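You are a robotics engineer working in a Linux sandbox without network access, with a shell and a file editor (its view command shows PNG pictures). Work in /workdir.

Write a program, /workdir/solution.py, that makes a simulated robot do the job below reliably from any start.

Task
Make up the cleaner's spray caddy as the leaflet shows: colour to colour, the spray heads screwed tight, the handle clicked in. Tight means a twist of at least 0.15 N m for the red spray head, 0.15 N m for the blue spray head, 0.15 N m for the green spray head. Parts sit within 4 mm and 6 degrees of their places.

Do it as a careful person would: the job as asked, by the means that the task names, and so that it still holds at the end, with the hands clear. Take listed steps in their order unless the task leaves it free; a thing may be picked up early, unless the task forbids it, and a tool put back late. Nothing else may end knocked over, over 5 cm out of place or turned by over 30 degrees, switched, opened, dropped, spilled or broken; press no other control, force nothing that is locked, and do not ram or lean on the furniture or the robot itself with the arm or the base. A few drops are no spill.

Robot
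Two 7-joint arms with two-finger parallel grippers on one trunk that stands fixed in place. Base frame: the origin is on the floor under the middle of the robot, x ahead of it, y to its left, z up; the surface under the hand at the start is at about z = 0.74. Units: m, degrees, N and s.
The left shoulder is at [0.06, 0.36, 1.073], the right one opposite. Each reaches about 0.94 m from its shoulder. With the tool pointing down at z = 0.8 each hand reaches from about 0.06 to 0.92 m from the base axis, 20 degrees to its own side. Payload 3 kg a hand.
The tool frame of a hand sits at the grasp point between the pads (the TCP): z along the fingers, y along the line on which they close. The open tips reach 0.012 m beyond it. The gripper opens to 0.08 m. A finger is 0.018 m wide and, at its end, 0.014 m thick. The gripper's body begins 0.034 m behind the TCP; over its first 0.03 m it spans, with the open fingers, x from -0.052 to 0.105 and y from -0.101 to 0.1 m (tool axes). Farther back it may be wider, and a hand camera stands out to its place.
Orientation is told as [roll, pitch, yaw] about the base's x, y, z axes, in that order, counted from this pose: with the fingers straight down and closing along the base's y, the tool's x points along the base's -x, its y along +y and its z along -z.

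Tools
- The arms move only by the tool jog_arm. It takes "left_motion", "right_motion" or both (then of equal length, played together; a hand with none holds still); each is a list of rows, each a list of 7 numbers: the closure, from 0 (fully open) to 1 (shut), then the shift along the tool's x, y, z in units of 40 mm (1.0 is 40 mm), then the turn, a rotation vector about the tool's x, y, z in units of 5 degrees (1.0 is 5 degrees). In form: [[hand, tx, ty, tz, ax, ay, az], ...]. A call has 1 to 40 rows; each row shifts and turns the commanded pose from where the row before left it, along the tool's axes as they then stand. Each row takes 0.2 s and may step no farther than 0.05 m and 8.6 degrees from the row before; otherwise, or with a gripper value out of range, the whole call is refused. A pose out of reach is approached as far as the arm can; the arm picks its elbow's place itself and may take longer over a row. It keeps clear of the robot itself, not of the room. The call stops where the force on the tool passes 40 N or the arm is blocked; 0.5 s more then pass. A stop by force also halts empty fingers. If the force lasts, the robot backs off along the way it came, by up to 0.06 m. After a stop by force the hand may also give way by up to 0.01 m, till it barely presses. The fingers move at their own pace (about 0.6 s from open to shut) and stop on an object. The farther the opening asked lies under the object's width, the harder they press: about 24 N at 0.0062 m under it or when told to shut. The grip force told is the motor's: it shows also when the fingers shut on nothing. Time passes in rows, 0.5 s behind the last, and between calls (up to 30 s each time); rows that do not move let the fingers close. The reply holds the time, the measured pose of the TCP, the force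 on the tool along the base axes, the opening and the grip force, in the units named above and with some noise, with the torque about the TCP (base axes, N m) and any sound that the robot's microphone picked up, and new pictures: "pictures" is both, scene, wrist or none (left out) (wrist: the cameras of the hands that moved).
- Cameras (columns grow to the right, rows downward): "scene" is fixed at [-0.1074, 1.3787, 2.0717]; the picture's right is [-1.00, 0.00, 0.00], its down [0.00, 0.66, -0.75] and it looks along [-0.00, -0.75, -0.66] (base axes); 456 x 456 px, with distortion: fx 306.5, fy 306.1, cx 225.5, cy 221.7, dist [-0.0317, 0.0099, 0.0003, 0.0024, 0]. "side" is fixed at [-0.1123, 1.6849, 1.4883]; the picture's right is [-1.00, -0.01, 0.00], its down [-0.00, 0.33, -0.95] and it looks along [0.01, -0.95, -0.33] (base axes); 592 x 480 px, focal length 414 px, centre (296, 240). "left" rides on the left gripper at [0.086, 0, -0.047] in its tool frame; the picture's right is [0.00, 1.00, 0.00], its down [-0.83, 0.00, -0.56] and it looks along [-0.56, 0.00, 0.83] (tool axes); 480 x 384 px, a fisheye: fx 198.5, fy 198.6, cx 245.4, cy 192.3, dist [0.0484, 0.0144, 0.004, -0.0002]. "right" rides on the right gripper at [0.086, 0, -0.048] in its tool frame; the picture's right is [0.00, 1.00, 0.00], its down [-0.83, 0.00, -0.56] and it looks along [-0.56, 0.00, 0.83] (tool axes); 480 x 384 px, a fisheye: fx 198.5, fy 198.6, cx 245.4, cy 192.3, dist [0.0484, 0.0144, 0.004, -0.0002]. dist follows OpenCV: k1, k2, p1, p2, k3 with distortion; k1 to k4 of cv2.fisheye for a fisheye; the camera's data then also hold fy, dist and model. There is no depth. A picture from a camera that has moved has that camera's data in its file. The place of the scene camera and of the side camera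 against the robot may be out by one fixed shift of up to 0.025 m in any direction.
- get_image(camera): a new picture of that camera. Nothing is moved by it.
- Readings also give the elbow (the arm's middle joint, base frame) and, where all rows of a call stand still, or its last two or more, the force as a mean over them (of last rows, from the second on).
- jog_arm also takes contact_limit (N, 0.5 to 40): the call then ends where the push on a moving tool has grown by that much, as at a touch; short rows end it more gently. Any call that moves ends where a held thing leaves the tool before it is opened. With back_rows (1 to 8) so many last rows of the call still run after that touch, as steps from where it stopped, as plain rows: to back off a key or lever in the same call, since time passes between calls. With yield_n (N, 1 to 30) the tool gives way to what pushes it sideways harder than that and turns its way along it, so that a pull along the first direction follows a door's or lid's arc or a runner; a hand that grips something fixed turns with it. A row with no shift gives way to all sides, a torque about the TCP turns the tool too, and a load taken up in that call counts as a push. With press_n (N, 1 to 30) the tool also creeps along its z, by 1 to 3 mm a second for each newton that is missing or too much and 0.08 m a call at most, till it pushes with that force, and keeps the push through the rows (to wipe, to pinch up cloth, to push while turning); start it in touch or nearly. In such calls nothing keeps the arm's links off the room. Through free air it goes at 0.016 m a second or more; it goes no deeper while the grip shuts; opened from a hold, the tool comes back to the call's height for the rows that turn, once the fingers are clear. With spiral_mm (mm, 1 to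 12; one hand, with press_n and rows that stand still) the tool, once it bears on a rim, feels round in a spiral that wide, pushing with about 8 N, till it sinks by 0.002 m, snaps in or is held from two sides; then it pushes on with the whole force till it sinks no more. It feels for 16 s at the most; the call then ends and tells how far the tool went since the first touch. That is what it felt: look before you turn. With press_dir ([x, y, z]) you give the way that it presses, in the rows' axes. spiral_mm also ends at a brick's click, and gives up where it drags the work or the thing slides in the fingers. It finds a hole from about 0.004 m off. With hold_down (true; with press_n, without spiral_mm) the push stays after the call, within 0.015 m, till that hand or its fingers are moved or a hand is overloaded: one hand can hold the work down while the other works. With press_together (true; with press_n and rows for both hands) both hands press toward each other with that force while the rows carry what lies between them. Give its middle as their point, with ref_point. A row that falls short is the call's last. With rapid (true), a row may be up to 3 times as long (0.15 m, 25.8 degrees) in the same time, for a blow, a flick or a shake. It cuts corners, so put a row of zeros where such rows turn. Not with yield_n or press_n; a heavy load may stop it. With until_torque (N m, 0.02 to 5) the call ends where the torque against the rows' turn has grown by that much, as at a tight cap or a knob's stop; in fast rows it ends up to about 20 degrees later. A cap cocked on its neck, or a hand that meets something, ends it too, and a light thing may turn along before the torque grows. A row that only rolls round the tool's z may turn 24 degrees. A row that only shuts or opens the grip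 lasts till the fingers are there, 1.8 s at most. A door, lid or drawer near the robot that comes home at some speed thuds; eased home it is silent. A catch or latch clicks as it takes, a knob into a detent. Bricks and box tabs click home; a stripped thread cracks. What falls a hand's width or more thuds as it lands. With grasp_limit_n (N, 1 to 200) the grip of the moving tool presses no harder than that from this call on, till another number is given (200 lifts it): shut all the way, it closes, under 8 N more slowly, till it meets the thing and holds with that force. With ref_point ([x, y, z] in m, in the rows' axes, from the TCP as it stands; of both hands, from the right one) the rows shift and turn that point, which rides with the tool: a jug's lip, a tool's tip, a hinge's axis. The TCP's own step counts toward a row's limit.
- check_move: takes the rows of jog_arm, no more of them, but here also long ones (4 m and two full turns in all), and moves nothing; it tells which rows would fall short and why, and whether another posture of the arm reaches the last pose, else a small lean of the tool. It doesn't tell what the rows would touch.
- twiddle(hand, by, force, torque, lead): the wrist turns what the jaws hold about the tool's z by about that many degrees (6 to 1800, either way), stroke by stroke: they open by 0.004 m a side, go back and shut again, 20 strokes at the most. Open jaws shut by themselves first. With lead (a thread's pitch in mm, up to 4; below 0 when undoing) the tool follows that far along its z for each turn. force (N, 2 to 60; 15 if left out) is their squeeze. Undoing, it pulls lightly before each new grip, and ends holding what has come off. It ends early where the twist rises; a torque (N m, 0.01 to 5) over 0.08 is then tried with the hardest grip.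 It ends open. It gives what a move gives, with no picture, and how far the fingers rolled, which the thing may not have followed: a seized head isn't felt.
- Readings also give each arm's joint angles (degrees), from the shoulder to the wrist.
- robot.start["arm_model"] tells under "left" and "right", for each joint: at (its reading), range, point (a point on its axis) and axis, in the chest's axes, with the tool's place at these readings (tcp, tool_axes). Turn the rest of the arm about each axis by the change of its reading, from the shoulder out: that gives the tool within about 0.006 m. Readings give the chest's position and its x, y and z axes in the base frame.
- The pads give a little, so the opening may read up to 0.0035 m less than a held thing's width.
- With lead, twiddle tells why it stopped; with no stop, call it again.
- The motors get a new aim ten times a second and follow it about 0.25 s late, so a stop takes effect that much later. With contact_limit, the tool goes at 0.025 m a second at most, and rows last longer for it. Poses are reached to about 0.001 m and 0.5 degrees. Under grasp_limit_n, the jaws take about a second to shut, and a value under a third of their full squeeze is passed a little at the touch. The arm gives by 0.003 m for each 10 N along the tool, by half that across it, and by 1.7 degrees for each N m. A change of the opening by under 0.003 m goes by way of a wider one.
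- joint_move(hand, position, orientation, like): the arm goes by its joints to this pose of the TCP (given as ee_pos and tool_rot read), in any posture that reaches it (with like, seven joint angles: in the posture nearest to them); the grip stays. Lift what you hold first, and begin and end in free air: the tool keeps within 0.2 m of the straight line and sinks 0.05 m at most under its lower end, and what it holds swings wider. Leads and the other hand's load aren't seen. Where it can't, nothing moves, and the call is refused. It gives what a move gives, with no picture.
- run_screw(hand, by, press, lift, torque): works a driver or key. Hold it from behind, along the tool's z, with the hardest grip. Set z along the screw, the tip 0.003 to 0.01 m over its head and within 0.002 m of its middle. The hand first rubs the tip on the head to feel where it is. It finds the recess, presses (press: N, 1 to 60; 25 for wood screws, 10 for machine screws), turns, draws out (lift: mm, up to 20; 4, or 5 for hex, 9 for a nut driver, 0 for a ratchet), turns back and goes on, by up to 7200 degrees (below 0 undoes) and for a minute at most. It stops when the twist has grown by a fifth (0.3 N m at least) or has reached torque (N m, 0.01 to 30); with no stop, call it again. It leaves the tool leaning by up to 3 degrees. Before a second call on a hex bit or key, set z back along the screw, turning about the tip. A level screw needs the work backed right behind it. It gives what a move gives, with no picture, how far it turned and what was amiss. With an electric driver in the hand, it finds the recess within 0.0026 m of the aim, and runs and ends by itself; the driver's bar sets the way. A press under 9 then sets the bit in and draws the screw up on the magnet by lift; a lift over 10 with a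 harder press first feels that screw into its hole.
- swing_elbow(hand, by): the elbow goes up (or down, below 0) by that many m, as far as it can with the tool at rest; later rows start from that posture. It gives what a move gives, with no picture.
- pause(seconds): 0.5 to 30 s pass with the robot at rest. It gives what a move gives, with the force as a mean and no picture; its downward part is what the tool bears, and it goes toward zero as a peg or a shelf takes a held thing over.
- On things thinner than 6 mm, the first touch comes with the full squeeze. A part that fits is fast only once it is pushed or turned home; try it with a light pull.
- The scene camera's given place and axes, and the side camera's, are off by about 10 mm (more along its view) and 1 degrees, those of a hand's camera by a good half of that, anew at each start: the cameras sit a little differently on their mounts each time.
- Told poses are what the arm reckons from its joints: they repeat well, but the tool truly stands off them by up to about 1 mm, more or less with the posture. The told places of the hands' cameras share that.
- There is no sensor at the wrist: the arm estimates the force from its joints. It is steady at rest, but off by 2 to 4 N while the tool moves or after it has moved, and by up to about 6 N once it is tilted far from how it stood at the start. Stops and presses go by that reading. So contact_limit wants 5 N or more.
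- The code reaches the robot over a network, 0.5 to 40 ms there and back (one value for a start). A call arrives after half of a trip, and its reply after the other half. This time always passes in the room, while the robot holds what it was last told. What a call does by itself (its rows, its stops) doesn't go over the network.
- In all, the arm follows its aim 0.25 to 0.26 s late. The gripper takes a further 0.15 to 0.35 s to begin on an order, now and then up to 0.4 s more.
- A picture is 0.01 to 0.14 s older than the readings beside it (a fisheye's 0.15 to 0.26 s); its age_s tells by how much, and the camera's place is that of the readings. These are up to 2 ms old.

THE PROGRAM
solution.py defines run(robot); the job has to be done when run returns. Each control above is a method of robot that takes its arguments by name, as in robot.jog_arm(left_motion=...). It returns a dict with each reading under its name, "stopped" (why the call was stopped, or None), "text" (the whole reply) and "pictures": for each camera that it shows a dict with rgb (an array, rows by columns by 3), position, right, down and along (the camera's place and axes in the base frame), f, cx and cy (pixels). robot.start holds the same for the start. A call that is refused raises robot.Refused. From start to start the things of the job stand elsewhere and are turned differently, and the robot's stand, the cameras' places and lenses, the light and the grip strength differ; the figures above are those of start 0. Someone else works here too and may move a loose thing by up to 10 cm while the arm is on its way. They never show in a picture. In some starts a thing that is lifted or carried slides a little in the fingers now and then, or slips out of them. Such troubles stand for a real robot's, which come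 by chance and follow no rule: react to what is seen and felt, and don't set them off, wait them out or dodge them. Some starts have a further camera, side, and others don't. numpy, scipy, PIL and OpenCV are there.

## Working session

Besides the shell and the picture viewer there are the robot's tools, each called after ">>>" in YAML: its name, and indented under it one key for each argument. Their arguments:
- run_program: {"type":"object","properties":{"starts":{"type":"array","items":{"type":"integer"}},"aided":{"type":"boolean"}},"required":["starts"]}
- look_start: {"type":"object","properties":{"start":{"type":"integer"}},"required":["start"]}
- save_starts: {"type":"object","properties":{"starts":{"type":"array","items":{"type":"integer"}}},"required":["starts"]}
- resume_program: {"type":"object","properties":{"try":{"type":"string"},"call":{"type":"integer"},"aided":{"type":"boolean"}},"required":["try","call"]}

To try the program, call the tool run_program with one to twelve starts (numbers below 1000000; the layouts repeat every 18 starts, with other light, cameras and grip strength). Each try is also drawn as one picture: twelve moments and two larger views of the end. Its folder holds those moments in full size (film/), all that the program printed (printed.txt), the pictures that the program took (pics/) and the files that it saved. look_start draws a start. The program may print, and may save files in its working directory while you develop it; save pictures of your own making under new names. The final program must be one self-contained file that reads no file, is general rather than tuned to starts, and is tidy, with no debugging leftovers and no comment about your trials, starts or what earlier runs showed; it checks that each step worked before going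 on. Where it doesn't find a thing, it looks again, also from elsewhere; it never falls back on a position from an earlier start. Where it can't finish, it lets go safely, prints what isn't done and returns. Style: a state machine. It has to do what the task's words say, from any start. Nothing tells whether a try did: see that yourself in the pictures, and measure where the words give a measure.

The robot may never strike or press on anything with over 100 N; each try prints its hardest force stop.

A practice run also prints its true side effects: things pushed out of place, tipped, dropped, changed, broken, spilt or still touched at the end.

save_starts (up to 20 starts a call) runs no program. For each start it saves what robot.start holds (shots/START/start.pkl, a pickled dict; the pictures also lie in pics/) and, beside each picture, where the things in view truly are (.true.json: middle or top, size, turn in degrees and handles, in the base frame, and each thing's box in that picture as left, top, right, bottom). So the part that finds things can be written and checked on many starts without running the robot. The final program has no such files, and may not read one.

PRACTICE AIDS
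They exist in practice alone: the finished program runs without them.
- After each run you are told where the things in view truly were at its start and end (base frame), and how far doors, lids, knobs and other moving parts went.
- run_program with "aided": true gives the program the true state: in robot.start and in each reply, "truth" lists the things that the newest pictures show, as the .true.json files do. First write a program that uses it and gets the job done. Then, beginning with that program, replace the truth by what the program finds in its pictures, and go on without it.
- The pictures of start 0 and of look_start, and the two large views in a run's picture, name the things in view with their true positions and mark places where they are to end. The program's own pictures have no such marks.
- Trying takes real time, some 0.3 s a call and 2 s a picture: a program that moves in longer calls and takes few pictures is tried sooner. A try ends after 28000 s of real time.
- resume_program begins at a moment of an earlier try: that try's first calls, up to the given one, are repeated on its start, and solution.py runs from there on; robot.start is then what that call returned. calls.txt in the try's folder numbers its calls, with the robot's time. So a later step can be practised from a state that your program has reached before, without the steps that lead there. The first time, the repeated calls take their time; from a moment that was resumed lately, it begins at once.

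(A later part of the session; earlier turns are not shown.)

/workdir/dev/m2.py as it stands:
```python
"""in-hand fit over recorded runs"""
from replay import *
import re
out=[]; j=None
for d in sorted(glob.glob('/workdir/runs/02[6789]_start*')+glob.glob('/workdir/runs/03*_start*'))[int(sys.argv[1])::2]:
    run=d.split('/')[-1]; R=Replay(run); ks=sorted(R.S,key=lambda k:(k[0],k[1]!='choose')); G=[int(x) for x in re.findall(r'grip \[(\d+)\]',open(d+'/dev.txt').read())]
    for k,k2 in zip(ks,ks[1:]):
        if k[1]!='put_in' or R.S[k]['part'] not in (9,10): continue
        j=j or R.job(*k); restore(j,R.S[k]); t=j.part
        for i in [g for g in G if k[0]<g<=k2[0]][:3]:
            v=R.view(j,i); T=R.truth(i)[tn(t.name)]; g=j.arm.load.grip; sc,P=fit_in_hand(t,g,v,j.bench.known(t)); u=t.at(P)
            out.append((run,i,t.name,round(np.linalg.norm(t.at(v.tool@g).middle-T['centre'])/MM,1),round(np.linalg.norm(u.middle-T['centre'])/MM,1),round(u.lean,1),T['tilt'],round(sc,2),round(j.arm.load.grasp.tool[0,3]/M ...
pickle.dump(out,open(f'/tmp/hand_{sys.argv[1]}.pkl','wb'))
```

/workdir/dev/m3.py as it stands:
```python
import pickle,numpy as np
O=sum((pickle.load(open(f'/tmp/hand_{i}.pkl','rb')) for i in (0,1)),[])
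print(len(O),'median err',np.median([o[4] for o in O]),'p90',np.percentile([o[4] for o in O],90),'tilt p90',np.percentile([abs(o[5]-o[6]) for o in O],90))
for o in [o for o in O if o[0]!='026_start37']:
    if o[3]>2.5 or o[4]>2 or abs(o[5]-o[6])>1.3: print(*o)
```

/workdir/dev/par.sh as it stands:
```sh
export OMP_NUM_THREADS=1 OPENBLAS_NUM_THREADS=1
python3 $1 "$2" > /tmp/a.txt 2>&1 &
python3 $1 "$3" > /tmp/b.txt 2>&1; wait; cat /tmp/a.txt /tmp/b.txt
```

```bash
cd /workdir/dev; cat src/30_search.py
```

```text
# ------------------------------------------------------------------------------------ search

SEARCH_AREA = ((0.22, 1.05), (-0.6, 0.6))
ON_TABLE = np.array([10, 10, 0, 0, 0, 10])
GOOD_MATCH, SURE_MATCH = 0.6, 0.9


def lattice(*axes):
    return np.stack(np.meshgrid(*axes, indexing="ij"), axis=-1)


class Evidence:
    """What the views say for and against a paint at points, leaving out what is known."""

    def __init__(self, paint, views, others=()):
        self.maps = {}
        for view in views:
            alike = likeness(paint, view.colours)
            yes, no = alike * view.open_field, (1 - alike) * view.open_field
            for other in others:
                shape = other.shape
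                whole = view.silhouette(shape.solids, other.pose, 2)
                no[whole] *= 0.4
                same = [piece for piece in shape.pieces
                        if piece.paint == paint or {piece.paint, paint} == set(DARK)]
                explained = whole if shape.key == paint else view.silhouette(same, other.pose, 2)
                if shape.glossy and paint in DARK:  # its sides look black
                    explained |= whole & ~view.silhouette(shape.traced[:1], other.pose, 0)
                yes[explained] = alike[explained] = 0
            if paint in DARK:  # the robot and the floor are dark too, but far bigger
                blobs, _ = ndimage.label(cv2.dilate(alike, None) > 0.3)
                cores = cv2.erode((blobs > 0).astype(np.uint8), None, iterations=14)
                big = np.isin(blobs, blobs[cores > 0]) & (cv2.dilate(cores, None, iterations=40) > 0)
                yes[big] = no[big] = 0
            self.maps[view] = np.array([yes, no], np.float32)

    def spots(self, shape, count, highest=None):
        """The places where most of the paint is: up to a height, or where the standing shape has it."""
        pitch = 8 * MM
        painted = shape.skin[shape.paints == shape.key, 2]
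        low, high = (pitch, highest) if highest else np.percentile(painted, (40, 99))
        points = lattice(*(np.arange(*span, pitch) for span in SEARCH_AREA),
                         TABLE + np.arange(high, low - MM, -pitch))
        yes, no = sum(view.read(maps, view.project(points)) for view, maps in self.maps.items())
        density = ndimage.gaussian_filter((yes / (yes + no + 1)) ** 3, max(1, shape.radius / 0.06))
        peaks = (density == ndimage.maximum_filter(density, (7, 7, 21))) & (density > 0.003)
        return points[peaks][np.argsort(-density[peaks])[:count]]

    def cover(self, views, points, normals):
        """For each row of points on a surface, how much of the paint is seen there."""
        yes, no = sum(view.read(self.maps[view], view.project(points))
                      * (normals @ unit(view.eye - points[0, 0])).clip(0) for view in views).mean(axis=-1)
        return yes / (yes + no + 0.05)


def nearest_views(views, point, count, others=()):
    seeing = [view for view in views if view.sees(point[None], others)[0]]
    return sorted(seeing, key=lambda view: np.linalg.norm(view.eye - point))[:count]


def spread_out(points, count):
    """The indices of so many points, far from one another."""
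    chosen, distance = [0], np.inf
    while len(chosen) < count:
        distance = np.minimum(distance, np.linalg.norm(points - points[chosen[-1]], axis=1))
        chosen.append(distance.argmax())
    return chosen


def distinct(turns, merit, period, count):
    """The indices of the best turns, no two of which leave a shape of this period looking alike."""
    merit, kept, span = merit.copy(), [], period or 1
    while len(kept) < count and merit.max() > -np.inf:
        kept.append(merit.argmax())
        x, y, z, w = (turns[kept[-1]].inv() * turns).as_quat().T
        spin = (2 * np.degrees(np.arctan2(z, w)) + span / 2) % span - span / 2
        merit[(np.hypot(x, y) < 0.2) & (np.abs(spin) < 30)] = -np.inf
    return kept


def guesses(shape, rest, spot, evidence):
    """Rough poses of a shape near a spot, each with its cover, the likeliest first.

    The shape is in the given rest or, with None, turned anyhow. `evidence` is by paint.
    """
    views = nearest_views(evidence[shape.key].maps, spot, 8)
    if not views:
        return []
    random = np.random.default_rng(0)
    centre = shape.skin[shape.paints == shape.key].mean(axis=0)
    showing = np.ones(len(shape.skin), bool) if rest is None else shape.normals @ rest[2, :3] > -0.5
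    samples = {}
    for paint in evidence:
        some = np.flatnonzero(showing & (shape.paints == paint))
        count = 50 if paint == shape.key else min(30, len(some) // 8)
        samples[paint] = some[spread_out(shape.skin[some], count)]
    if rest is None:
        turns, places, effort = Rotation.random(3000, random), np.tile(spot, (3000, 1)), 8
    else:
        turns = Rotation.from_matrix([(turn(yaw * Z) @ rest)[:3, :3] for yaw in range(0, 360, 45)] * 2)
        places, effort = np.repeat([spot * (1, 1, 0), spot], 8, axis=0), 1
    spread = np.r_[[0.25 * shape.radius] * 2, [0.015, 25, 25, 25] if rest is None else [0.008, 0, 0, 20]]
    bounds = (spot - 0.7 * shape.radius) * (1, 1, 0), spot + 0.7 * shape.radius
    for tries, count in ((400, 6), (300, 6), (200, 4), (150, 3), (100, 3), (100, 3), (100, 3)):
        leads = np.arange(tries * effort) % len(places)
        noise = random.normal(size=(len(leads), 6)) * spread
        noise[:min(len(places), 6 * effort)] = 0
        turns = Rotation.from_rotvec(noise[:, 3:], degrees=True) * turns[leads]
        axes = turns.as_matrix().swapaxes(1, 2)
        places = (places[leads] + noise[:, :3]).clip(*bounds)
        lowest = TABLE - (axes[..., 2] @ (shape.corners - centre).T).min(axis=1)
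        places[:, 2] = places[:, 2].clip(lowest)
        covers = [evidence[paint].cover(views, (shape.skin[some] - centre) @ axes + places[:, None],
                                        shape.normals[some] @ axes) for paint, some in samples.items()]
        cover = np.average(covers, axis=0, weights=[len(some) for some in samples.values()])
        cover -= 1.5 * (places[:, 2] - lowest).clip(0, 0.03)
        kept = distinct(turns, cover, shape.period, count * effort)
        turns, places, cover = turns[kept], places[kept], cover[kept]
        spread *= 0.65
    return [(share, shift(place) @ turn(rotation) @ shift(-centre))
            for share, place, rotation in zip(cover[:8], places, turns.as_rotvec(degrees=True))
            if share > cover[0] - 0.1]


def paint_samples(thing, views, others, steepness=0.3):
    """How much a thing's key paint shows at each of the points where it should."""
    painted = thing.shape.paints == thing.shape.key
    points = carry(thing.pose, thing.shape.skin[painted])
    normals = thing.shape.normals[painted] @ thing.pose[:3, :3].T
    found = []
    for view in views:
        facing = (unit(view.eye - points) * normals).sum(axis=1) > steepness
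        facing &= points[:, 2] > thing.shows_from
        seen = points[facing][view.sees(points[facing] + MM * normals[facing], [thing, *others])]
        found += likeness(thing.shape.key, view.sample(view.project(seen))).tolist()
    return found


def has_gone(thing, views, others):
    samples = paint_samples(thing, views, others)
    return len(samples) > 40 and np.mean(samples) < 0.17


def match(thing, views, others, outline_share):
    """How well the views bear out a thing at its pose, from 0 to a little over 1."""
    samples = paint_samples(thing, views, others)
    return outline_share / 0.8 * min(1, sum(samples) / (len(samples) + 3) / 0.5)


def refine(thing, views, others):
    """Fit a thing closely to views from several sides, and say how well it matches."""
    shape = thing.shape
    share = fit(thing, views, [8, 8, 8, 8, 8, 8], others, (8, 6, 5, 4, 3, 2), faint=0.3)
    for rest in shape.rests:
        tilt = swing(thing.pose[:3, :3] @ rest[2, :3], Z)
        level = turn(tilt, thing.middle) @ thing.pose
        gap = carry(level, shape.corners)[:, 2].min() - TABLE
        if np.linalg.norm(tilt) < 4 and abs(gap) < 3 * MM and not thing.shows_from:
            thing.pose = shift(-gap * Z) @ level
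            share = fit(thing, views, [3, 3, 0.3, 0, 0, 3], others, (3, 2), faint=0.3)
    return match(thing, views, others, share)


def fit_in_hand(thing, grip, view, others):
    """Fit a held thing. Returns how well it matches, and its pose.

    Most likely it sits as it did. It may have slid down between the pads or have swung about
    them, which is rare unless it is thin and held off its middle.
    """

    def attempt(drop, swung, freedom, reaches=(7, 5, 3, 2, 2), rarity=0.16):
        trial = thing.at(raised(view.tool @ turn(swung * Y) @ grip, -drop * MM))
        share = fit(trial, [view], freedom, others, reaches, view.tool)
        samples = paint_samples(trial, [view], others, steepness=0.52)
        distance, angle = apart(trial.pose @ inverse(grip), view.tool)
        doubt = 0.08 * (drop > 0) + 2 * distance + rarity * ramp(angle, 1, 5)
        return share * (sum(samples) + 20) / (len(samples) + 20) - doubt, trial.pose

    found = [attempt(drop, 0, [1, 0.3, 1 + (drop > 0), 0.6, 0.5, 0.8]) for drop in range(0, 17, 4)]
    lever = np.cross(Z, thing.middle - view.tool[:3, 3]) @ view.tool[:3, 1]
    if abs(lever) > 0.02 and view.arm.opening < 0.01:
        found += [attempt(0, swung * np.sign(lever), [1, 0.3, 1, 0.6, 2, 0.8], rarity=0.08)
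                  for swung in (4, 8)]
    if max(score for score, _ in found) < 0.55:
        found += [attempt(drop, swung, [3, 0.5, 4, 1, 5, 0.8], (12, 8, 5, 3, 2, 2))
                  for drop in (1, 10, 19) for swung in (0, -7, 7, -15, 15, -25, 25)]
    return max(found, key=lambda result: result[0])


def candidates(shape, views, others, hints):
    """Batches of poses worth a closer look: the hints, upright ones, lying ones and all others."""
    yield [hint for hint in hints if hint[2, 2] > 0.9]
    evidence = {paint: Evidence(paint, views, others if paint == shape.key else ())
                for paint in dict.fromkeys(shape.paints) if paint}

    def likeliest(rests, count, highest=None):
        rough = [guess for spot in evidence[shape.key].spots(shape, count, highest) for rest in rests
                 for guess in guesses(shape, rest, spot, evidence)]
        return [pose for cover, pose in sorted(rough, key=lambda guess: -guess[0])[:12] if cover > 0.2]

    yield from ([pose] for pose in likeliest(shape.rests[:1], 8))
    yield likeliest(shape.rests[1:], 8, 0.11) + [hint for hint in hints if hint[2, 2] <= 0.9]
    yield likeliest([None], 3, 0.11)
    yield likeliest([None], 3, 0.22)


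def search(thing, views, others, hints=()):
    """Look for a thing all over the views. Returns the best match and its pose."""

    def best_of(poses, best):
        for trial in map(thing.at, poses):
            near = nearest_views(views, trial.middle, 6, others)
            score = refine(trial, near, others) if len(near) > 1 else 0.0
            best = (score, trial.pose) if score > best[0] else best
        return best

    found = 0.0, None
    for batch in candidates(thing.shape, views, others, hints):
        found = best_of(batch, found)
        if found[0] > SURE_MATCH:
            break
    if found[1] is None:
        return found
    found = best_of([found[1] @ turn(180 * X, thing.shape.middle)], found)
    if found[0] < SURE_MATCH or found[1][2, 2] < 0.99:
        found = best_of([found[1] @ shift(0.01 * way) for way in (X, -X, Y, -Y, Z, -Z)], found)
    return found


def mount_by_pads(arm, views):
    """The camera's pose on the hand, moved so that the open finger pads lie where it shows them."""
    view = views[0]
    light = np.percentile([view.colours.mean(axis=-1) for view in views], 70, axis=0)
    arm.adjust(arm.told_mount, np.eye(4))
    blobs, count = ndimage.label(light < 0.48)
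    sizes = np.bincount(blobs.ravel())
    padlike = [blob for blob in range(1, count + 1) if 500 < sizes[blob] < 2500]
    middles = np.reshape(ndimage.center_of_mass(blobs > 0, blobs, padlike), (-1, 2))[:, ::-1]
    if len(middles) < 2:
        raise Trouble(f"the {arm.side} camera does not show its finger pads")
    for _ in range(4):
        pixels = view.project(carry(view.tool, PADS))
        seen = middles[cKDTree(middles).query(pixels)[1]]
        slopes = np.transpose([(view.project(carry(view.tool, PADS - MM * axis)) - pixels).ravel() / MM
                               for axis in (X, Y, Z)])
        arm.mount = shift(np.linalg.lstsq(slopes, (seen - pixels).ravel(), rcond=None)[0]) @ arm.mount
    return arm.mount


def calibrate(caddy, views):
    """Find the caddy together with how the cameras sit on the hands. Returns how well it matches."""
    arms = list(dict.fromkeys(view.arm for view in views))
    mounts = [mount_by_pads(arm, [view for view in views if view.arm is arm]) for arm in arms]
    for view in views:
        view.mask_hand()
    evidence = Evidence(CADDY.key, views, ())
    rough = [guess for spot in evidence.spots(CADDY, 2)
             for guess in guesses(CADDY, CADDY.rests[0], spot, {CADDY.key: evidence})]
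    if not rough:
        return 0.0
    _, pose = max(rough, key=lambda guess: guess[0])
    results = []
    for half_turn in (0, 180):
        caddy.pose = shift([*pose[:2, 3], TABLE]) @ turn((heading(pose[:3, 0]) + half_turn) * Z)
        for arm, mount in zip(arms, mounts):
            arm.adjust(mount, np.eye(4))
        share = fit(caddy, views, [20, 20, 0.3, 0, 0, 10], (), (14, 10, 6, 4, 3, 2, 2), arms=arms)
        results.append((share, caddy.pose, [(arm.mount, arm.bias) for arm in arms]))
    share, caddy.pose, settings = max(results, key=lambda result: result[0])
    for arm, setting in zip(arms, settings):
        arm.adjust(*setting)
    return match(caddy, views, (), share)


def table_masks(view):
    """The pixels that have another colour than the table, that have its colour, and that surely
    show it, as they lie in a wide, even stretch."""
    colours = cv2.GaussianBlur(view.colours, None, 1.0)
    light = colours.mean(axis=-1)
    plain = (np.ptp(colours, axis=-1) < 0.2 * (light + 0.1)) & (light > 0.45)
    slope = cv2.morphologyEx(light, cv2.MORPH_GRADIENT, np.ones((3, 3)))
    even = plain & (slope < max(0.05, 3 * np.median(slope[view.open_field])))
    stretches, _ = ndimage.label(ndimage.binary_erosion(even, iterations=2))
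    wide = (np.bincount(stretches.ravel()) > 500)[stretches] & (stretches > 0)
    return np.array([~plain, plain, plain & ndimage.binary_dilation(wide, iterations=5)])


def low_clutter(views, things):
    """Points on the other low things: the space on the table through which no table is seen."""
    pitch = 4 * MM
    masks = [table_masks(view) & view.unexplained(things) for view in views]
    points = lattice(*(np.arange(*span, pitch) for span in SEARCH_AREA), TABLE + pitch * np.arange(1, 21))
    filled = np.zeros(points.shape[:3], bool)
    standing = np.ones(points.shape[:2], bool)
    for level in range(points.shape[2]):
        other, plain, table = sum(view.read(mask, view.project(points[standing, level])).astype(int)
                                  for view, mask in zip(views, masks))
        standing[standing] = (plain < 2) | (table < 1) if level else (other >= 3 + plain) & (table < 2)
        filled[..., level] = standing
    return points[filled & ~ndimage.binary_erosion(filled)]


def leaflets(views, things):
    """The leaflets that lean at the back of the table, found where their print agrees in all views."""
    pitch = 6 * MM
    feet, sides = np.arange(0.65, 1.1, pitch), np.arange(-0.6, 1.0, pitch)
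    sheet = carry(LEAFLET_LEAN, lattice(np.arange(0.02, 0.26, pitch), sides, [0])[:, :, 0])
    total, squares, count = np.zeros((3, len(feet), *sheet.shape[:2]))
    for view in views:
        pixels = view.project(sheet + lattice(feet, [0], [TABLE]))
        light = view.read(cv2.GaussianBlur(view.colours.mean(axis=-1), None, 1.5), pixels)
        seen = ndimage.minimum_filter1d(view.read(view.unexplained(things), pixels), 5)
        ink = seen * np.tanh(10 * (light - ndimage.uniform_filter1d(light, 5)))
        total, squares, count = total + ink, squares + ink ** 2, count + seen
    agreement = (total ** 2 - squares - 0.2 * (squares + 0.02 * count) * (count - 1)) / (count ** 2 + 4)
    agreement = agreement.sum(axis=1).clip(-0.5, 1.5)
    offsets = np.arange(-37, 38)
    found = []
    for _ in range(2):
        sums = [sum(np.roll(agreement, (round(offset * np.radians(yaw)), -offset), (0, 1))
                    for offset in offsets) for yaw in range(-8, 9)]
        yaw, foot, side = np.unravel_index(np.argmax(sums), np.shape(sums))
        if np.max(sums) > 14:
            pose = shift([feet[foot], sides[side], TABLE]) @ turn((yaw - 8) * Z)
            found.append(Thing("leaflet", LEAFLET, pose))
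            agreement[:, np.abs(sides - sides[side]) < 0.26] = -100
    return found
```

```bash
cd /workdir/dev; cat src/50_plan.py
```

```text
# ---------------------------------------------------------------------------------- planning

APPROACH = 0.055  # the straight way along the fingers into and out of a grasp
HOVER = 0.025  # how high over its hole or the table a thing is lined up
LEAST_GAP, AMPLE_GAP = -MM, 25 * MM  # shapes and clutter are drawn a little too big

Option = namedtuple("Option", "cost pose")
Plan = namedtuple("Plan", "cost arm grasp start end final")


class Grasp:
    """The tool's pose in the frame of the thing that it holds, with a `cost` for using it.

    The jaws come `play` mm wider than the thing and, where room is short, turned by `skew`: they
    square the thing up as they close. `fits` tells whether a thing held so can be put in its
    place, and `slide` how far it is left to slide down its hole by itself.
    """

    def __init__(self, tool, width, cost=0.0, play=16, skew=0, fits=True, slide=0):
        self.tool, self.width, self.cost = tool, width * MM, cost
        self.taking = turn(skew * Z, tool[:3, 3]) @ tool
        self.opening = min((width + play) * MM, FULL_OPENING)
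        self.skew, self.fits, self.slide = skew, fits, slide * MM


def grasps(point, closing, width, pitches, short=0, sides=(1, -1), up=Z, **kind):
    """Grasps at a point (mm) from the side `up`, pitched either way about the line on which the
    jaws close, with the camera on either side. The TCP stays `short` mm before the point."""
    found = []
    for pitch, side in itertools.product(np.unique([pitches, np.negative(pitches)]), sides):
        tool = shift(short * MM * up)
        tool[:3, :3] = np.c_[np.cross(up, side * closing), side * closing, -up]
        found.append(Grasp(shift(np.multiply(point, MM)) @ turn(pitch * closing) @ tool, width, **kind))
    return found


def lying_grasps(points, closing, width, height, pitches=(0, 20, 45), ups=(Y, -Y), cost=1.0, **kind):
    """Grasps for a thing that lies with the points `height` mm over the table, which the
    fingertips just clear."""
    found = []
    for point, pitch, up in itertools.product(points, pitches, ups):
        angle = np.radians(pitch)
        short = max(12 + (3.3 + 9 * np.sin(angle) - height) / np.cos(angle), height - 20)
        found += grasps(point, closing, width, [pitch], short, up=up, cost=cost, play=10, **kind)
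    return found


def backed_off(tool, distance=APPROACH):
    return tool @ shift(-distance * Z)


def raised(pose, height):
    return shift(height * Z) @ pose


def raised_to(pose, level):
    return raised(pose, max(0, level - pose[2, 3]))


def twins(shape, pose):
    """The poses in which a shape looks the same. A round one first has its x turned level."""
    if not shape.period and pose[2, 2] < 0.9:
        pose = pose @ turn((heading(pose[2, :2]) - 90) * Z)
    return [pose @ turn(angle * Z) for angle in range(0, 360, shape.period or 15)]


class Obstacles:
    """Points on all that the hand and its load have to keep clear of."""

    def __init__(self, things, clutter=np.zeros((0, 3)), wall=np.inf):
        self.wall = wall
        points = np.vstack([clutter, *(carry(thing.pose, thing.shape.cloud) for thing in things)])
        self.points = points[np.argsort(points[:, 2])]
        self.tree = cKDTree(self.points)

    def gap(self, solids, pose):
        """How near solids at a pose come to the points, up to AMPLE_GAP."""

        def within(points, low, high):
            for axis in range(3):
                values = points[:, axis]
                points = points[(values > low[axis] - AMPLE_GAP) & (values < high[axis] + AMPLE_GAP)]
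            return points

        corners = carry(pose, np.vstack([solid.corners for solid in solids]))
        first = np.searchsorted(self.points[:, 2], corners[:, 2].min() - AMPLE_GAP)
        near = carry(inverse(pose), within(self.points[first:], corners.min(axis=0), corners.max(axis=0)))
        if not len(near):
            return AMPLE_GAP
        return min(solid.distance(within(near, *solid.bounds)).min(initial=AMPLE_GAP) for solid in solids)

    def clearance(self, solids, pose):
        """Like `gap`, with the table and the wall counted in."""
        corners = carry(pose, np.vstack([solid.corners for solid in solids]))
        room = min(corners[:, 2].min() - TABLE - 3 * MM, self.wall - corners[:, 0].max())
        return room if room < LEAST_GAP else min(room, self.gap(solids, pose))

    def arm_clearance(self, arm, tool, opening, load=None):
        posture = arm.posture(tool)
        forearm = np.linspace(posture.wrist, posture.elbow, 8)[:4]
        gaps = [min(self.tree.query(forearm, distance_upper_bound=0.1)[0].min(),
                    forearm[:, 2].min() - TABLE) - 0.065,
                self.clearance(hand_solids(round(opening / MM)), tool)]
        if load:
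            gaps.append(self.clearance(load.thing.shape.solids, tool @ load.grip))
        return min(gaps)

    def effort(self, arm, tool, opening, lift):
        """The cost of a grasp or release with the tool here; infinite where it cannot be done."""
        lean = angle_between(tool[:3, 2], -Z)
        ends = [tool, backed_off(tool), raised(tool, lift)]
        if lean > 62 or not all(arm.reaches(pose) for pose in ends):
            return np.inf
        gap = AMPLE_GAP
        for pose in ends + [backed_off(tool, APPROACH / 2)]:
            gap = min(gap, self.arm_clearance(arm, pose, opening))
            if gap < LEAST_GAP:
                return np.inf
        stretch, twisted, bend, roll, *_ = arm.posture(ends[2])
        strain = (ramp(stretch, 0.68, 0.72) + ramp(stretch, 0.34, 0.27) + ramp(twisted, 70, 130)
                  + 3 * ramp(bend, 10, -10) + ramp(abs(roll), 130, 160))
        return lean / 40 + 7 * MM / (gap - 2 * LEAST_GAP) + stretch + strain

    def route(self, arm, goal):
        """The rows of a free way for the hand and its load: straight, or up, across and down."""
        start = arm.aim

        def clearance(pose):
            return self.arm_clearance(arm, pose, arm.opening, arm.load)

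        ends = [(pose[:3, 3], clearance(pose)) for pose in (start, goal)]

        def free(pose, closest):
            needed = min(min(gap, closest) + 0.25 * max(0, np.linalg.norm(pose[:3, 3] - end) - 0.1)
                         + 0.3 * np.linalg.norm((pose[:3, 3] - end)[:2]) for end, gap in ends)
            return clearance(pose) > min(needed, AMPLE_GAP) - 1.5 * MM

        def within_span(pose):
            return SHORTEST_STRETCH - 0.03 < arm.posture(pose).stretch < LONGEST_STRETCH + 3 * MM

        if ends[1][1] > 2 * LEAST_GAP:
            for closest, spare, height in itertools.product((AMPLE_GAP, 2 * MM), (0, 0.04, 0.1),
                                                            np.arange(0.8, 1.2, 0.04)):
                tops = [arm.in_span(raised_to(pose, height), spare) for pose in (start, goal)]
                legs = list(zip([start, *tops], [*tops, goal]))
                poses = [pose for leg in legs for pose in arm.line(*leg, step=0.02)]
                if all(within_span(pose) for pose in poses) and all(free(pose, closest) for pose in poses):
                    pace = 0.03 if arm.load else 0.045
                    return [pose for a, b in legs if not np.allclose(a, b)
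                            for pose in [*arm.line(a, b, pace), b]] or [goal]
        raise Trouble(f"there is no free way for the {arm.side} hand")

    def resting_places(self, shape):
        """Poses in which a shape can be left on the table, with room around it, where both arms get to."""
        spots = lattice(np.arange(0.44, 0.7, 0.02), np.arange(-0.15, 0.45, 0.02), [TABLE]).reshape(-1, 3)
        room = self.tree.query(spots)[0]
        worth = np.minimum(room, 0.14) - 0.15 * np.linalg.norm(spots[:, :2] - (0.55, 0.15), axis=1)
        chosen = []
        for index in np.argsort(-worth):
            if room[index] > 0.06 and all(np.linalg.norm(spots[index] - spot) > 0.1 for spot in chosen):
                chosen.append(spots[index])
        upright = [(yaw, shape.rests[0]) for yaw in range(0, shape.period or 1, 45) if shape.stands]
        lying = list(itertools.product(range(0, 360, 45), shape.rests[1:]))
        poses = [shift(spot) @ turn(yaw * Z) @ rest for spot in chosen[:2] for yaw, rest in upright + lying]
        return [pose for pose in poses if self.gap(shape.solids, pose) > 0.01]


def options(part, holds, pose, lift, arms, obstacles, final=False):
    """For each arm and grasp, the best twin of a pose to take the part from or to leave it in."""
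    found, steepest = {}, 0.72 if part.shape.period else 0.3  # the slope of the line on which the jaws close
    for twin, grasp in itertools.product(twins(part.shape, pose), holds):
        tool = raised(twin @ grasp.tool, grasp.slide) if final else twin @ grasp.taking
        if abs(tool[2, 1]) > steepest or tool[2, 2] > 0 or (final and not grasp.fits):
            continue
        for arm in arms:
            cost = obstacles.effort(arm, tool, grasp.opening, lift) + grasp.cost / 2 + abs(tool[2, 1])
            if cost < found.get((arm, grasp), Option(np.inf, None)).cost:
                found[arm, grasp] = Option(cost, twin)
    return found


def plan_rest(arm, obstacles):
    """Where on the table an arm can best leave its load, else where it took it from."""
    thing, grasp, grip, origin = arm.load
    found = [Option(obstacles.effort(arm, twin @ inverse(grip), grasp.opening, HOVER) - twin[2, 2], twin)
             for pose in obstacles.resting_places(thing.shape) for twin in twins(thing.shape, pose)]
    return min([Option(np.inf, origin), *found], key=lambda option: option.cost).pose


def plan_move(part, lift, place, arms, obstacles):
    """The next move of a part: to its place, or else to the table, to be taken anew from there.

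    None if no grasp leads on.
    """
    starts = options(part, part.grasps, part.pose, lift, arms, obstacles)
    ends = options(part, part.grasps, place, part.depth + HOVER, arms, obstacles, final=True)

    def plans(final):
        return [Plan(starts[key].cost + ends[key].cost, *key, starts[key].pose, ends[key].pose, final)
                for key in starts if key in ends]

    @lru_cache(maxsize=None)
    def stops():
        easiest = [grasp for _, grasp in sorted(starts, key=lambda key: starts[key].cost)[:20]]
        holds = [grasp for grasp in part.grasps if grasp in easiest or grasp.cost <= 1]
        return [options(part, holds, pose, HOVER, arms, obstacles)
                for pose in obstacles.resting_places(part.shape)]

    found = plans(True)
    for enough in (7, 14, np.inf):
        if not starts or any(plan.cost < enough for plan in found):
            break
        onward, ends = ends, {}
        for stop in stops():
            rest = min((stop[key].cost + onward[key].cost for key in stop if key in onward), default=np.inf)
            for key, option in stop.items():
                if option.cost + rest < ends.get(key, Option(np.inf, None)).cost:
                    ends[key] = Option(option.cost + rest, option.pose)
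        found += plans(False)
    return min(found, key=lambda plan: plan.cost, default=None)


def plan_pull(thing, holds, drawback, arms, around, for_hand):
    """The free pull over the table that leaves a thing at the pose with the least drawback, or None."""
    pulls = lattice(np.arange(-0.3, 0.15, 0.015), np.arange(-0.2, 0.21, 0.02), [0]).reshape(-1, 3)
    gains = [drawback(thing.pose) - drawback(shift(pull) @ thing.pose) - 0.1 * np.linalg.norm(pull)
             for pull in pulls]
    around = Obstacles([], around.points[thing.distance(around.points) > 3 * MM])
    needed = min(0.015, around.gap(thing.shape.solids, thing.pose) - 5 * MM)

    def effort(arm, grasp, pose):
        return grasp.cost + for_hand.effort(arm, pose @ grasp.tool, grasp.opening, 0)

    hands = [Plan(effort(*hand, thing.pose), *hand, thing.pose, None, False)
             for hand in itertools.product(arms, holds)]
    hands = sorted((plan for plan in hands if plan.cost < np.inf), key=lambda plan: plan.cost)[:40]
    for index in np.argsort(gains)[::-1]:
        if gains[index] < 0.015 or not hands:
            break
        way = [shift(step) @ thing.pose for step in np.linspace(0 * Z, pulls[index], 12)]
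        if all(around.gap(thing.shape.solids, pose) > needed for pose in way):
            for plan in hands:
                if all(effort(plan.arm, plan.grasp, pose) < plan.cost + 3 for pose in way[::-1]):
                    return plan._replace(end=way[-1])
    return None


def plan_drag(part, arms, obstacles):
    """How the shut fingertips, set on top of a part, can draw it into the open. None if they cannot."""
    skin = carry(part.pose, part.shape.skin)
    tops = skin[part.shape.normals @ part.pose[2, :3] > 0.7]
    costs = 30 * (np.linalg.norm((tops - skin.mean(axis=0))[:, :2], axis=1) + tops[:, 2] - TABLE)
    itself, holds = Obstacles([part]), []
    for index in [costs.argmin(), *spread_out(tops, 4)]:
        top = skin[np.linalg.norm((skin - tops[index])[:, :2], axis=1) < 8 * MM]
        point = [*top.mean(axis=0)[:2], top[:, 2].max() + 8 * MM]
        tools = [backed_off(tool_pose(point, yaw, pitch), 12 * MM)
                 for yaw in range(0, 360, 20) for pitch in range(-60, 61, 15)]
        holds += [Grasp(inverse(part.pose) @ tool, 0, costs[index], play=0)
                  for tool in tools if itself.gap(hand_solids(0), tool) > LEAST_GAP]

    def drawback(pose):
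        middle = part.at(pose).middle
        distance = min(np.linalg.norm((middle - arm.shoulder)[:2]) for arm in arms)
        return max(distance, 0.68) + max(0.42 - middle[0], 0) - min(obstacles.tree.query(middle)[0], 0.11)

    return plan_pull(part, holds, drawback, arms, obstacles, obstacles)
```

```bash
cd /workdir/dev; time sh par.sh m2.py 0 1; python3 m3.py; grep -n "grip \[" ../runs/029_start82/dev.txt | tail -60 | head -12 | cut -c1-200
```

```text
192 median err 0.8 p90 3.3 tilt p90 178.69
027_start56 845 squeegee 0.9 1.7 2.2 0 0.52 43
028_start66 653 squeegee 5.6 1.3 4.9 5 0.75 43
028_start66 655 squeegee 5.5 1.5 4.7 5 0.78 43
028_start66 659 squeegee 5.8 1.7 4.6 5 0.78 43
028_start66 738 squeegee 4.7 1.4 4.4 4 0.76 43
028_start66 740 squeegee 5.3 1.6 4.2 4 0.8 43
028_start66 744 squeegee 5.3 1.2 3.9 4 0.82 43
028_start66 823 squeegee 4.1 1.0 4.0 4 0.76 43
028_start66 825 squeegee 3.8 0.6 3.9 4 0.8 43
028_start66 829 squeegee 4.3 1.4 4.1 4 0.83 43
029_start82 579 squeegee 3.3 3.3 0.1 3 0.52 43
029_start82 581 squeegee 3.5 3.2 1.2 3 0.48 43
029_start82 583 squeegee 3.3 3.3 0.9 4 0.47 43
029_start82 666 squeegee 3.6 3.7 0.5 7 0.63 43
026_start38 637 squeegee 0.7 2.5 1.1 0 0.43 43
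029_start81 773 squeegee 6.8 1.0 1.9 3 0.54 0
029_start81 775 squeegee 7.1 0.6 0.7 1 0.51 0
029_start85 575 squeegee 6.5 1.1 6.6 6 0.79 43
029_start85 577 squeegee 6.0 2.0 0.1 0 0.74 43
127:  grip [308] [ 0. -0. -0.] [0. 0. 0.] blue spray head err [ 0.1 -0.9  0.5] tilt 0.1/1 yaw 102.7/103.0 foot 0.878
129:  grip [312] [ 0. -0. -0.] [0. 0. 0.] blue spray head err [ 0.6 -0.5 -0.2] tilt 0.1/0 yaw 102.7/103.0 foot 0.878
131:  grip [316] [ 0. -0. -0.] [0. 0. 0.] blue spray head err [0.5 0.1 0.3] tilt 0.1/0 yaw 102.7/103.0 foot 0.878
133:  grip [320] [ 0. -0. -0.] [0. 0. 0.] blue spray head err [-0.2 -0.3  0.2] tilt 0.1/0 yaw 102.7/103.0 foot 0.88
161:  grip [390] [-0.1  0.  -0.3] [-0. -0. -0.] green spray head err [0.3 0.2 1. ] tilt 0.2/1 yaw 102.0/102.0 foot 0.944
162:  grip [392] [ 0. -0.  0.] [0. 0. 0.] green spray head err [ 0.4 -0.2  0.4] tilt 0.2/1 yaw 101.5/102.0 foot 0.918
190:  grip [464] [ 0.   0.  -0.2] [-0.2 -0.  -0.1] handle err [-0.9  0.6  0. ] tilt 0.1/0 yaw -3.0/-3.0 foot 0.937
191:  grip [466] [-0.  0.  0.] [0. 0. 0.] handle err [-0.3  0.6 -0.3] tilt 0.2/0 yaw -3.5/-4.0 foot 0.808
204:  grip [492] [-0.1 -0.1 -0.2] [ 0.1 -0.  -0.3] squeegee err [0.3 0.4 0.6] tilt 0.2/0 yaw 177.0/-3.0 foot 0.935
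205:  grip [494] [ 0.5 -0.  -0.1] [ 0.1 -2.6  0.1] squeegee err [-1.4  0.4 -1.4] tilt 2.8/0 yaw 176.4/-4.0 foot 0.805
206:  grip [496] [-0.  0.  0.] [0. 0. 0.] squeegee err [-2.4  0.6 -1.5] tilt 0.1/3 yaw 176.8/-3.0 foot 0.805
208:  grip [500] [-0.  0.  0.] [0. 0. 0.] squeegee err [-0.6  1.5 -0.8] tilt 0.3/3 yaw 176.8/-3.0 foot 0.779
real	0m34.396s
user	0m51.412s
sys	0m1.486s
```

```bash
cd /workdir/dev; cat src/60_kit.py
```

```text
# ----------------------------------------------------------------------------------- the kit

THREAD_PITCH, THREAD_TURN = 3 * MM, 736  # a spray head turns so many degrees till it is tight
NOZZLE_AHEAD = -90  # in the caddy's frame

BOTTLE_GRASPS = [
    *grasps((0, 0, 103), X, 52, [0]),
    *grasps((0, 0, 99), X, 52, [15, 30, 45], short=7),
    *lying_grasps([(0, 0, z) for z in (30, 60, 90)], X, 52, 26, ups=[Y])]
REFILL_GRASPS = [
    *grasps((0, 0, 117), X, 11, [0]),
    *grasps((0, 0, 114), X, 11, [15, 30, 45], short=6.2),
    *lying_grasps([(0, 0, 78)], X, 17, 10.5, ups=[Y]),
    *lying_grasps([(0, 0, 113)], X, 11, 13.5, ups=[Y], pitches=[0], cost=2),
    *lying_grasps([(0, 0, 20), (0, 0, 45)], X, 6, 5.5, ups=[Y], pitches=[0, 20], cost=5)]
HEAD_GRASPS = [
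    *grasps((0, 0, 49), Y, 24, [0, 15, 30, 40], sides=[1]),
    *grasps((0, 0, 49), Y, 24, [0, 15, 30, 40], sides=[-1], cost=1.5),
    # by the body, where there is little room
    *(grasp for x, skew in itertools.product((-10, 12, 32), (0, -20, 20, -35, 35))
      for grasp in grasps((x, 0, 50), Y, 24, [0, 20, 35, 45, 52], cost=1.1 + abs(skew) / 10,
                          play=16 + 0.6 * abs(skew), skew=skew, fits=False)),
    *grasps((-10, 0, 47), Y, 24, [70, 90, 110], cost=1, fits=False),
    # from end to end, which can stand a lying head up
    *grasps((14, 0, 47), X, 74, [0, 30, 48, 67, 82, 97], short=8, fits=False),
    *grasps((14, 0, 47), X, 74, [15, 38, 43, 112, 120, 128, 136], short=8, cost=0.5, fits=False),
    # by the collar, or from top to bottom, as it lies
    *(grasp for angle in (-10, 0, 10)
      for grasp in grasps((0, 0, 4), carry(turn(angle * Z), X), 33, [97, 112, 120, 128, 136],
                          short=5, cost=1 + abs(angle) / 20, play=9, fits=False)),
    *grasps((0, 0, 8), Y, 33, [90, 120, 150, 180], cost=1.5, play=10, fits=False),
    *lying_grasps([(0, 0, 29)], Z, 58, 14, cost=2, fits=False)]
HANDLE_GRASPS = [
    *(grasp for x in (-45, 45) for grasp in grasps((x, 0, 136), Y, 17.5, [0, 15, 30])),
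    *(grasp for x in (-55, 55) for grasp in grasps((x, 0, 90), X, 14, [45], short=14)),
    *grasps((0, 0, 136), Y, 17.5, [0, 30], cost=2, fits=False),
    *(grasp for x, closing in itertools.product((-55, 55), (X, Y))
      for grasp in grasps((x, 0, 10), closing, 14, [120, 135, 155, 180], cost=1, fits=False)),
    *(grasp for x in (-55, 55) for grasp in grasps((x, 0, 70), Y, 14, [60, 90, 120], cost=2, fits=False)),
    *lying_grasps(box((-55, 55), [0], (30, 65, 100)), X, 14, 8),
    *lying_grasps(box((-28, 0, 28), [0], [134]), Z, 20, 9)]
SQUEEGEE_GRASPS = [
    *(grasp for x in (-42, -25, 0, 25, 42)
      for grasp in grasps((x, 0, 97), Y, 8.5, [0, 8, 15, 30], short=5, cost=abs(x) / 60)),
    *(grasp for x in (-42, -15, 15, 42)
      for grasp in grasps((x, 0, 100), Y, 8.5, [0, 15], short=6, cost=3, slide=18)),
    *grasps((0, 0, 62), X, 22, [45], short=17),
    *lying_grasps(box([0], [0], (15, 35, 55, 76)), X, 22, 5.6),
    *lying_grasps(box((-40, -24, 24, 40), [0], [100.5]), Z, 23, 5, pitches=[0, 40], cost=3)]
BRUSH_GRASPS = [
    *grasps((0, 0, 121), X, 25, [0, 15, 30]),
    *grasps((0, 0, 70), X, 16, [45], short=12),
    *lying_grasps(box([0], [0], (20, 45, 72)), X, 16, 8.5, ups=[Y]),
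    *lying_grasps([(0, 0, 119)], X, 25, 13, ups=[Y], pitches=[0, 20], cost=3)]
CADDY_GRASPS = grasps((-55, -41, 30), X, 55, [0, 15]) + grasps((55, -41, 30), X, 55, [0, 15])
SCREWING_GRASPS = grasps((0, 0, 49), Y, 24, [0])


class Part(Thing):
    """A thing that goes into the caddy.

    `site` is its pose in the caddy's frame when it has been let down by `depth` into its hole,
    `travel` how much farther its `fastening` takes it, and `onto` the parts that it goes into.
    """

    def __init__(self, name, shape, holds, site, depth, onto=(), fastening=None, travel=0, yaw=0):
        super().__init__(name, shape)
        itself = Obstacles([self.at(np.eye(4))])
        self.grasps = [grasp for grasp in holds
                       if itself.gap(hand_solids(round(grasp.opening / MM)), grasp.taking) > MM]
        self.onto, self.fastening = onto, fastening
        self.site = shift(np.multiply(site, MM)) @ turn(yaw * Z)
        self.depth, self.travel = depth * MM, travel * MM
        self.placed = self.fastened = False
        self.turned = 0.0
        self.snags = 0  # how often no grasp was found

    @property
    def done(self):
        return self.placed and (self.fastened or not self.fastening)


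def kit():
    """The parts for each step of the leaflet."""
    bottles, refills, heads = [], [], []
    for colour, pocket in POCKETS.items():
        bottles.append(Part(f"{colour} bottle", bottle_shape(colour), BOTTLE_GRASPS, (*pocket, 6), 36))
        refills.append(Part(f"{colour} refill", refill_shape(colour), REFILL_GRASPS, (*pocket, 39), 100,
                            onto=[bottles[-1]]))
        heads.append(Part(f"{colour} spray head", head_shape(colour), HEAD_GRASPS, (*pocket, 131), 24,
                          onto=[bottles[-1], refills[-1]], fastening="thread", travel=6,
                          yaw=NOZZLE_AHEAD + THREAD_TURN))
    return [bottles, refills, heads,
            [Part("handle", HANDLE, HANDLE_GRASPS, (*HANDLE_SITE, 12), 30, fastening="catch")],
            [Part("squeegee", SQUEEGEE, SQUEEGEE_GRASPS, (*SQUEEGEE_SITE, 6), 36),
             Part("brush", BRUSH, BRUSH_GRASPS, (*BRUSH_SITE, 6), 36)]]


class Bench:
    """What is known of the things on the table."""

    def __init__(self):
        self.caddy, self.steps = Thing("caddy", CADDY), kit()
        self.parts = [part for step in self.steps for part in step]
        self.leaflets, self.clutter = [], np.zeros((0, 3))

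    def known(self, *but):
        return [thing for thing in [self.caddy, *self.parts] if thing.pose is not None and thing not in but]

    def obstacles(self, *but):
        wall = min((leaflet.pose[0, 3] for leaflet in self.leaflets), default=np.inf) + LEAFLET_TO_WALL
        return Obstacles(self.known(*but) + self.leaflets, self.clutter, wall)

    def move_caddy(self, pose):
        for part in self.parts:
            if part.placed:
                part.pose = pose @ inverse(self.caddy.pose) @ part.pose
        self.caddy.pose = pose

    def place_of(self, part):
        """Where a part goes: its site, centred on the parts that it goes into."""
        place = self.caddy.pose @ part.site
        if part.onto:
            tops = [carry(base.pose, base.shape.height * Z) for base in part.onto]
            place[:2, 3] = np.mean(tops, axis=0)[:2]
        return place

    def misfit(self, part):
        """How far a part is to the side of and above its final place, and how far it leans."""
        place = self.caddy.pose @ raised(part.site, -part.travel)
        x, y, z = carry(inverse(place) @ part.pose, part.shape.height / 2 * Z)
        return np.hypot(x, y), z - part.shape.height / 2, part.lean

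    def sits(self, part):
        aside, above, lean = self.misfit(part)
        askew = heading((inverse(self.caddy.pose @ part.site) @ part.pose)[:3, 0])
        if part.fastening == "thread" and not part.turned and abs(askew) > 4:
            return False  # the thread starts as the head is set down, so its nozzle would end askew
        highest = 3.5 * MM + part.travel * (not part.fastened)
        return aside < 3.5 * MM and lean < 5 and -4 * MM < above < highest

    def track(self, thing, views, freedom, needed=0.45):
        """Fit a thing near where it is thought to be. Returns its pose, or None if it is not there.

        Glare can spoil much of a single view, so less will do there to show that nothing has moved.
        """
        others, best, to_beat = self.known(thing), None, 0.0
        for reaches in ((4, 3, 2, 2), (10, 7, 5, 3, 2, 2)):
            trial = thing.at(thing.pose)
            share = fit(trial, views, freedom, others, reaches)
            unmoved = len(views) == 1 and apart(trial.pose, thing.pose)[0] < 3 * MM
            if share > max(needed - 0.22 * unmoved, to_beat) and not has_gone(trial, views, others):
                best, to_beat = trial.pose, share + 0.05
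        return best

    def track_caddy(self, views):
        pose = self.track(self.caddy, views, [10, 10, 0.7, 0, 0, 10], needed=0.54)
        if pose is not None:
            self.move_caddy(pose)
        return pose is not None

    def find_caddy(self, views):
        if not self.track_caddy(views):
            _, pose = search(self.caddy, views, [part for part in self.known(self.caddy) if not part.placed])
            if pose is not None:
                self.move_caddy(pose)
            if not self.track_caddy(views):
                raise Trouble("the caddy is not to be seen")

    def confirm(self, part, views):
        """See whether a part sits in its place, and note that."""
        pose = self.track(part, views, [3, 3, 6, 3, 3, 5])
        if pose is not None:
            part.pose = pose
        part.placed = pose is not None and self.sits(part)
        part.fastened &= part.placed
        return part.placed

    def review(self, views):
        """Check the parts that are thought to be in, as far as they still show."""
        covered = [part.onto[-1] for part in self.known(self.caddy)
                   if part.fastening == "thread" and self.misfit(part)[0] < 0.01]
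        for part in self.known(self.caddy, *covered):
            if part.placed or self.misfit(part)[0] < 0.01:
                self.confirm(part, views)

    def find_parts(self, views, handled):
        """Find the loose parts, and map what else stands on the table.

        The part last `handled` may have fallen into its place. Returns the points that want a
        closer look: where a part is hard to make out, has fallen over or was last seen.
        """
        last = {part: part.pose for part in self.parts if not part.placed}
        for part in last:
            part.pose = None
        doubts = {}
        for needed, part in itertools.product((SURE_MATCH, GOOD_MATCH), last):
            if part.pose is None:
                hints = [] if last[part] is None else [last[part]]
                if part is handled:
                    hints.append(self.caddy.pose @ part.site)
                score, pose = search(part, views, self.known(), hints)
                doubts[part] = [pose] if 0.3 < score < SURE_MATCH else []
                if score <= needed:
                    doubts[part] += hints[:1]
                    continue
                part.pose = pose
                if part is handled and part.lean > 10:
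                    doubts[part] = [pose]
        for part, pose in last.items():
            if part.pose is None and pose is not None:  # it may be in its place, under another part
                part.pose = pose
                if not self.sits(part) or has_gone(part, views, self.known(part)):
                    part.pose = None
            part.placed = part.pose is not None and self.sits(part)
        self.leaflets = leaflets(views, self.known())
        self.clutter = low_clutter(views, self.known() + self.leaflets)
        for part in self.known(self.caddy):
            if part.snags and part.lean > 20:  # a rack is mapped too high where a part lies across it
                near = part.distance(self.clutter) < 0.03
                self.clutter[near, 2] = self.clutter[near, 2].clip(max=TABLE + BRUSH.rack + 2 * MM)
        return [part.at(pose).middle for part, poses in doubts.items() for pose in poses]

    def strain(self, caddy_pose, arms):
        """By how much the caddy at a pose stands too far off for the work that is left."""
        excess = [-np.inf]
        for part in self.parts:
            if not part.done:
                site = (caddy_pose @ part.site)[:3, 3]
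                source = part.middle if part.shape.rack else site  # what cannot stand cannot change hands
                arm = min(arms, key=lambda arm: np.linalg.norm(source - arm.shoulder))
                farthest = 0.775 if part.shape.period else 0.82
                excess.append(np.linalg.norm((site - arm.shoulder)[:2]) - farthest)
        return max(excess)

    def plan_fetch(self, arms):
        """How the caddy can be pulled within reach, or None."""
        around = self.obstacles(self.caddy, *(part for part in self.parts if part.placed))
        return plan_pull(self.caddy, CADDY_GRASPS, lambda pose: max(self.strain(pose, arms), -0.03),
                         arms, around, self.obstacles(self.caddy))
```

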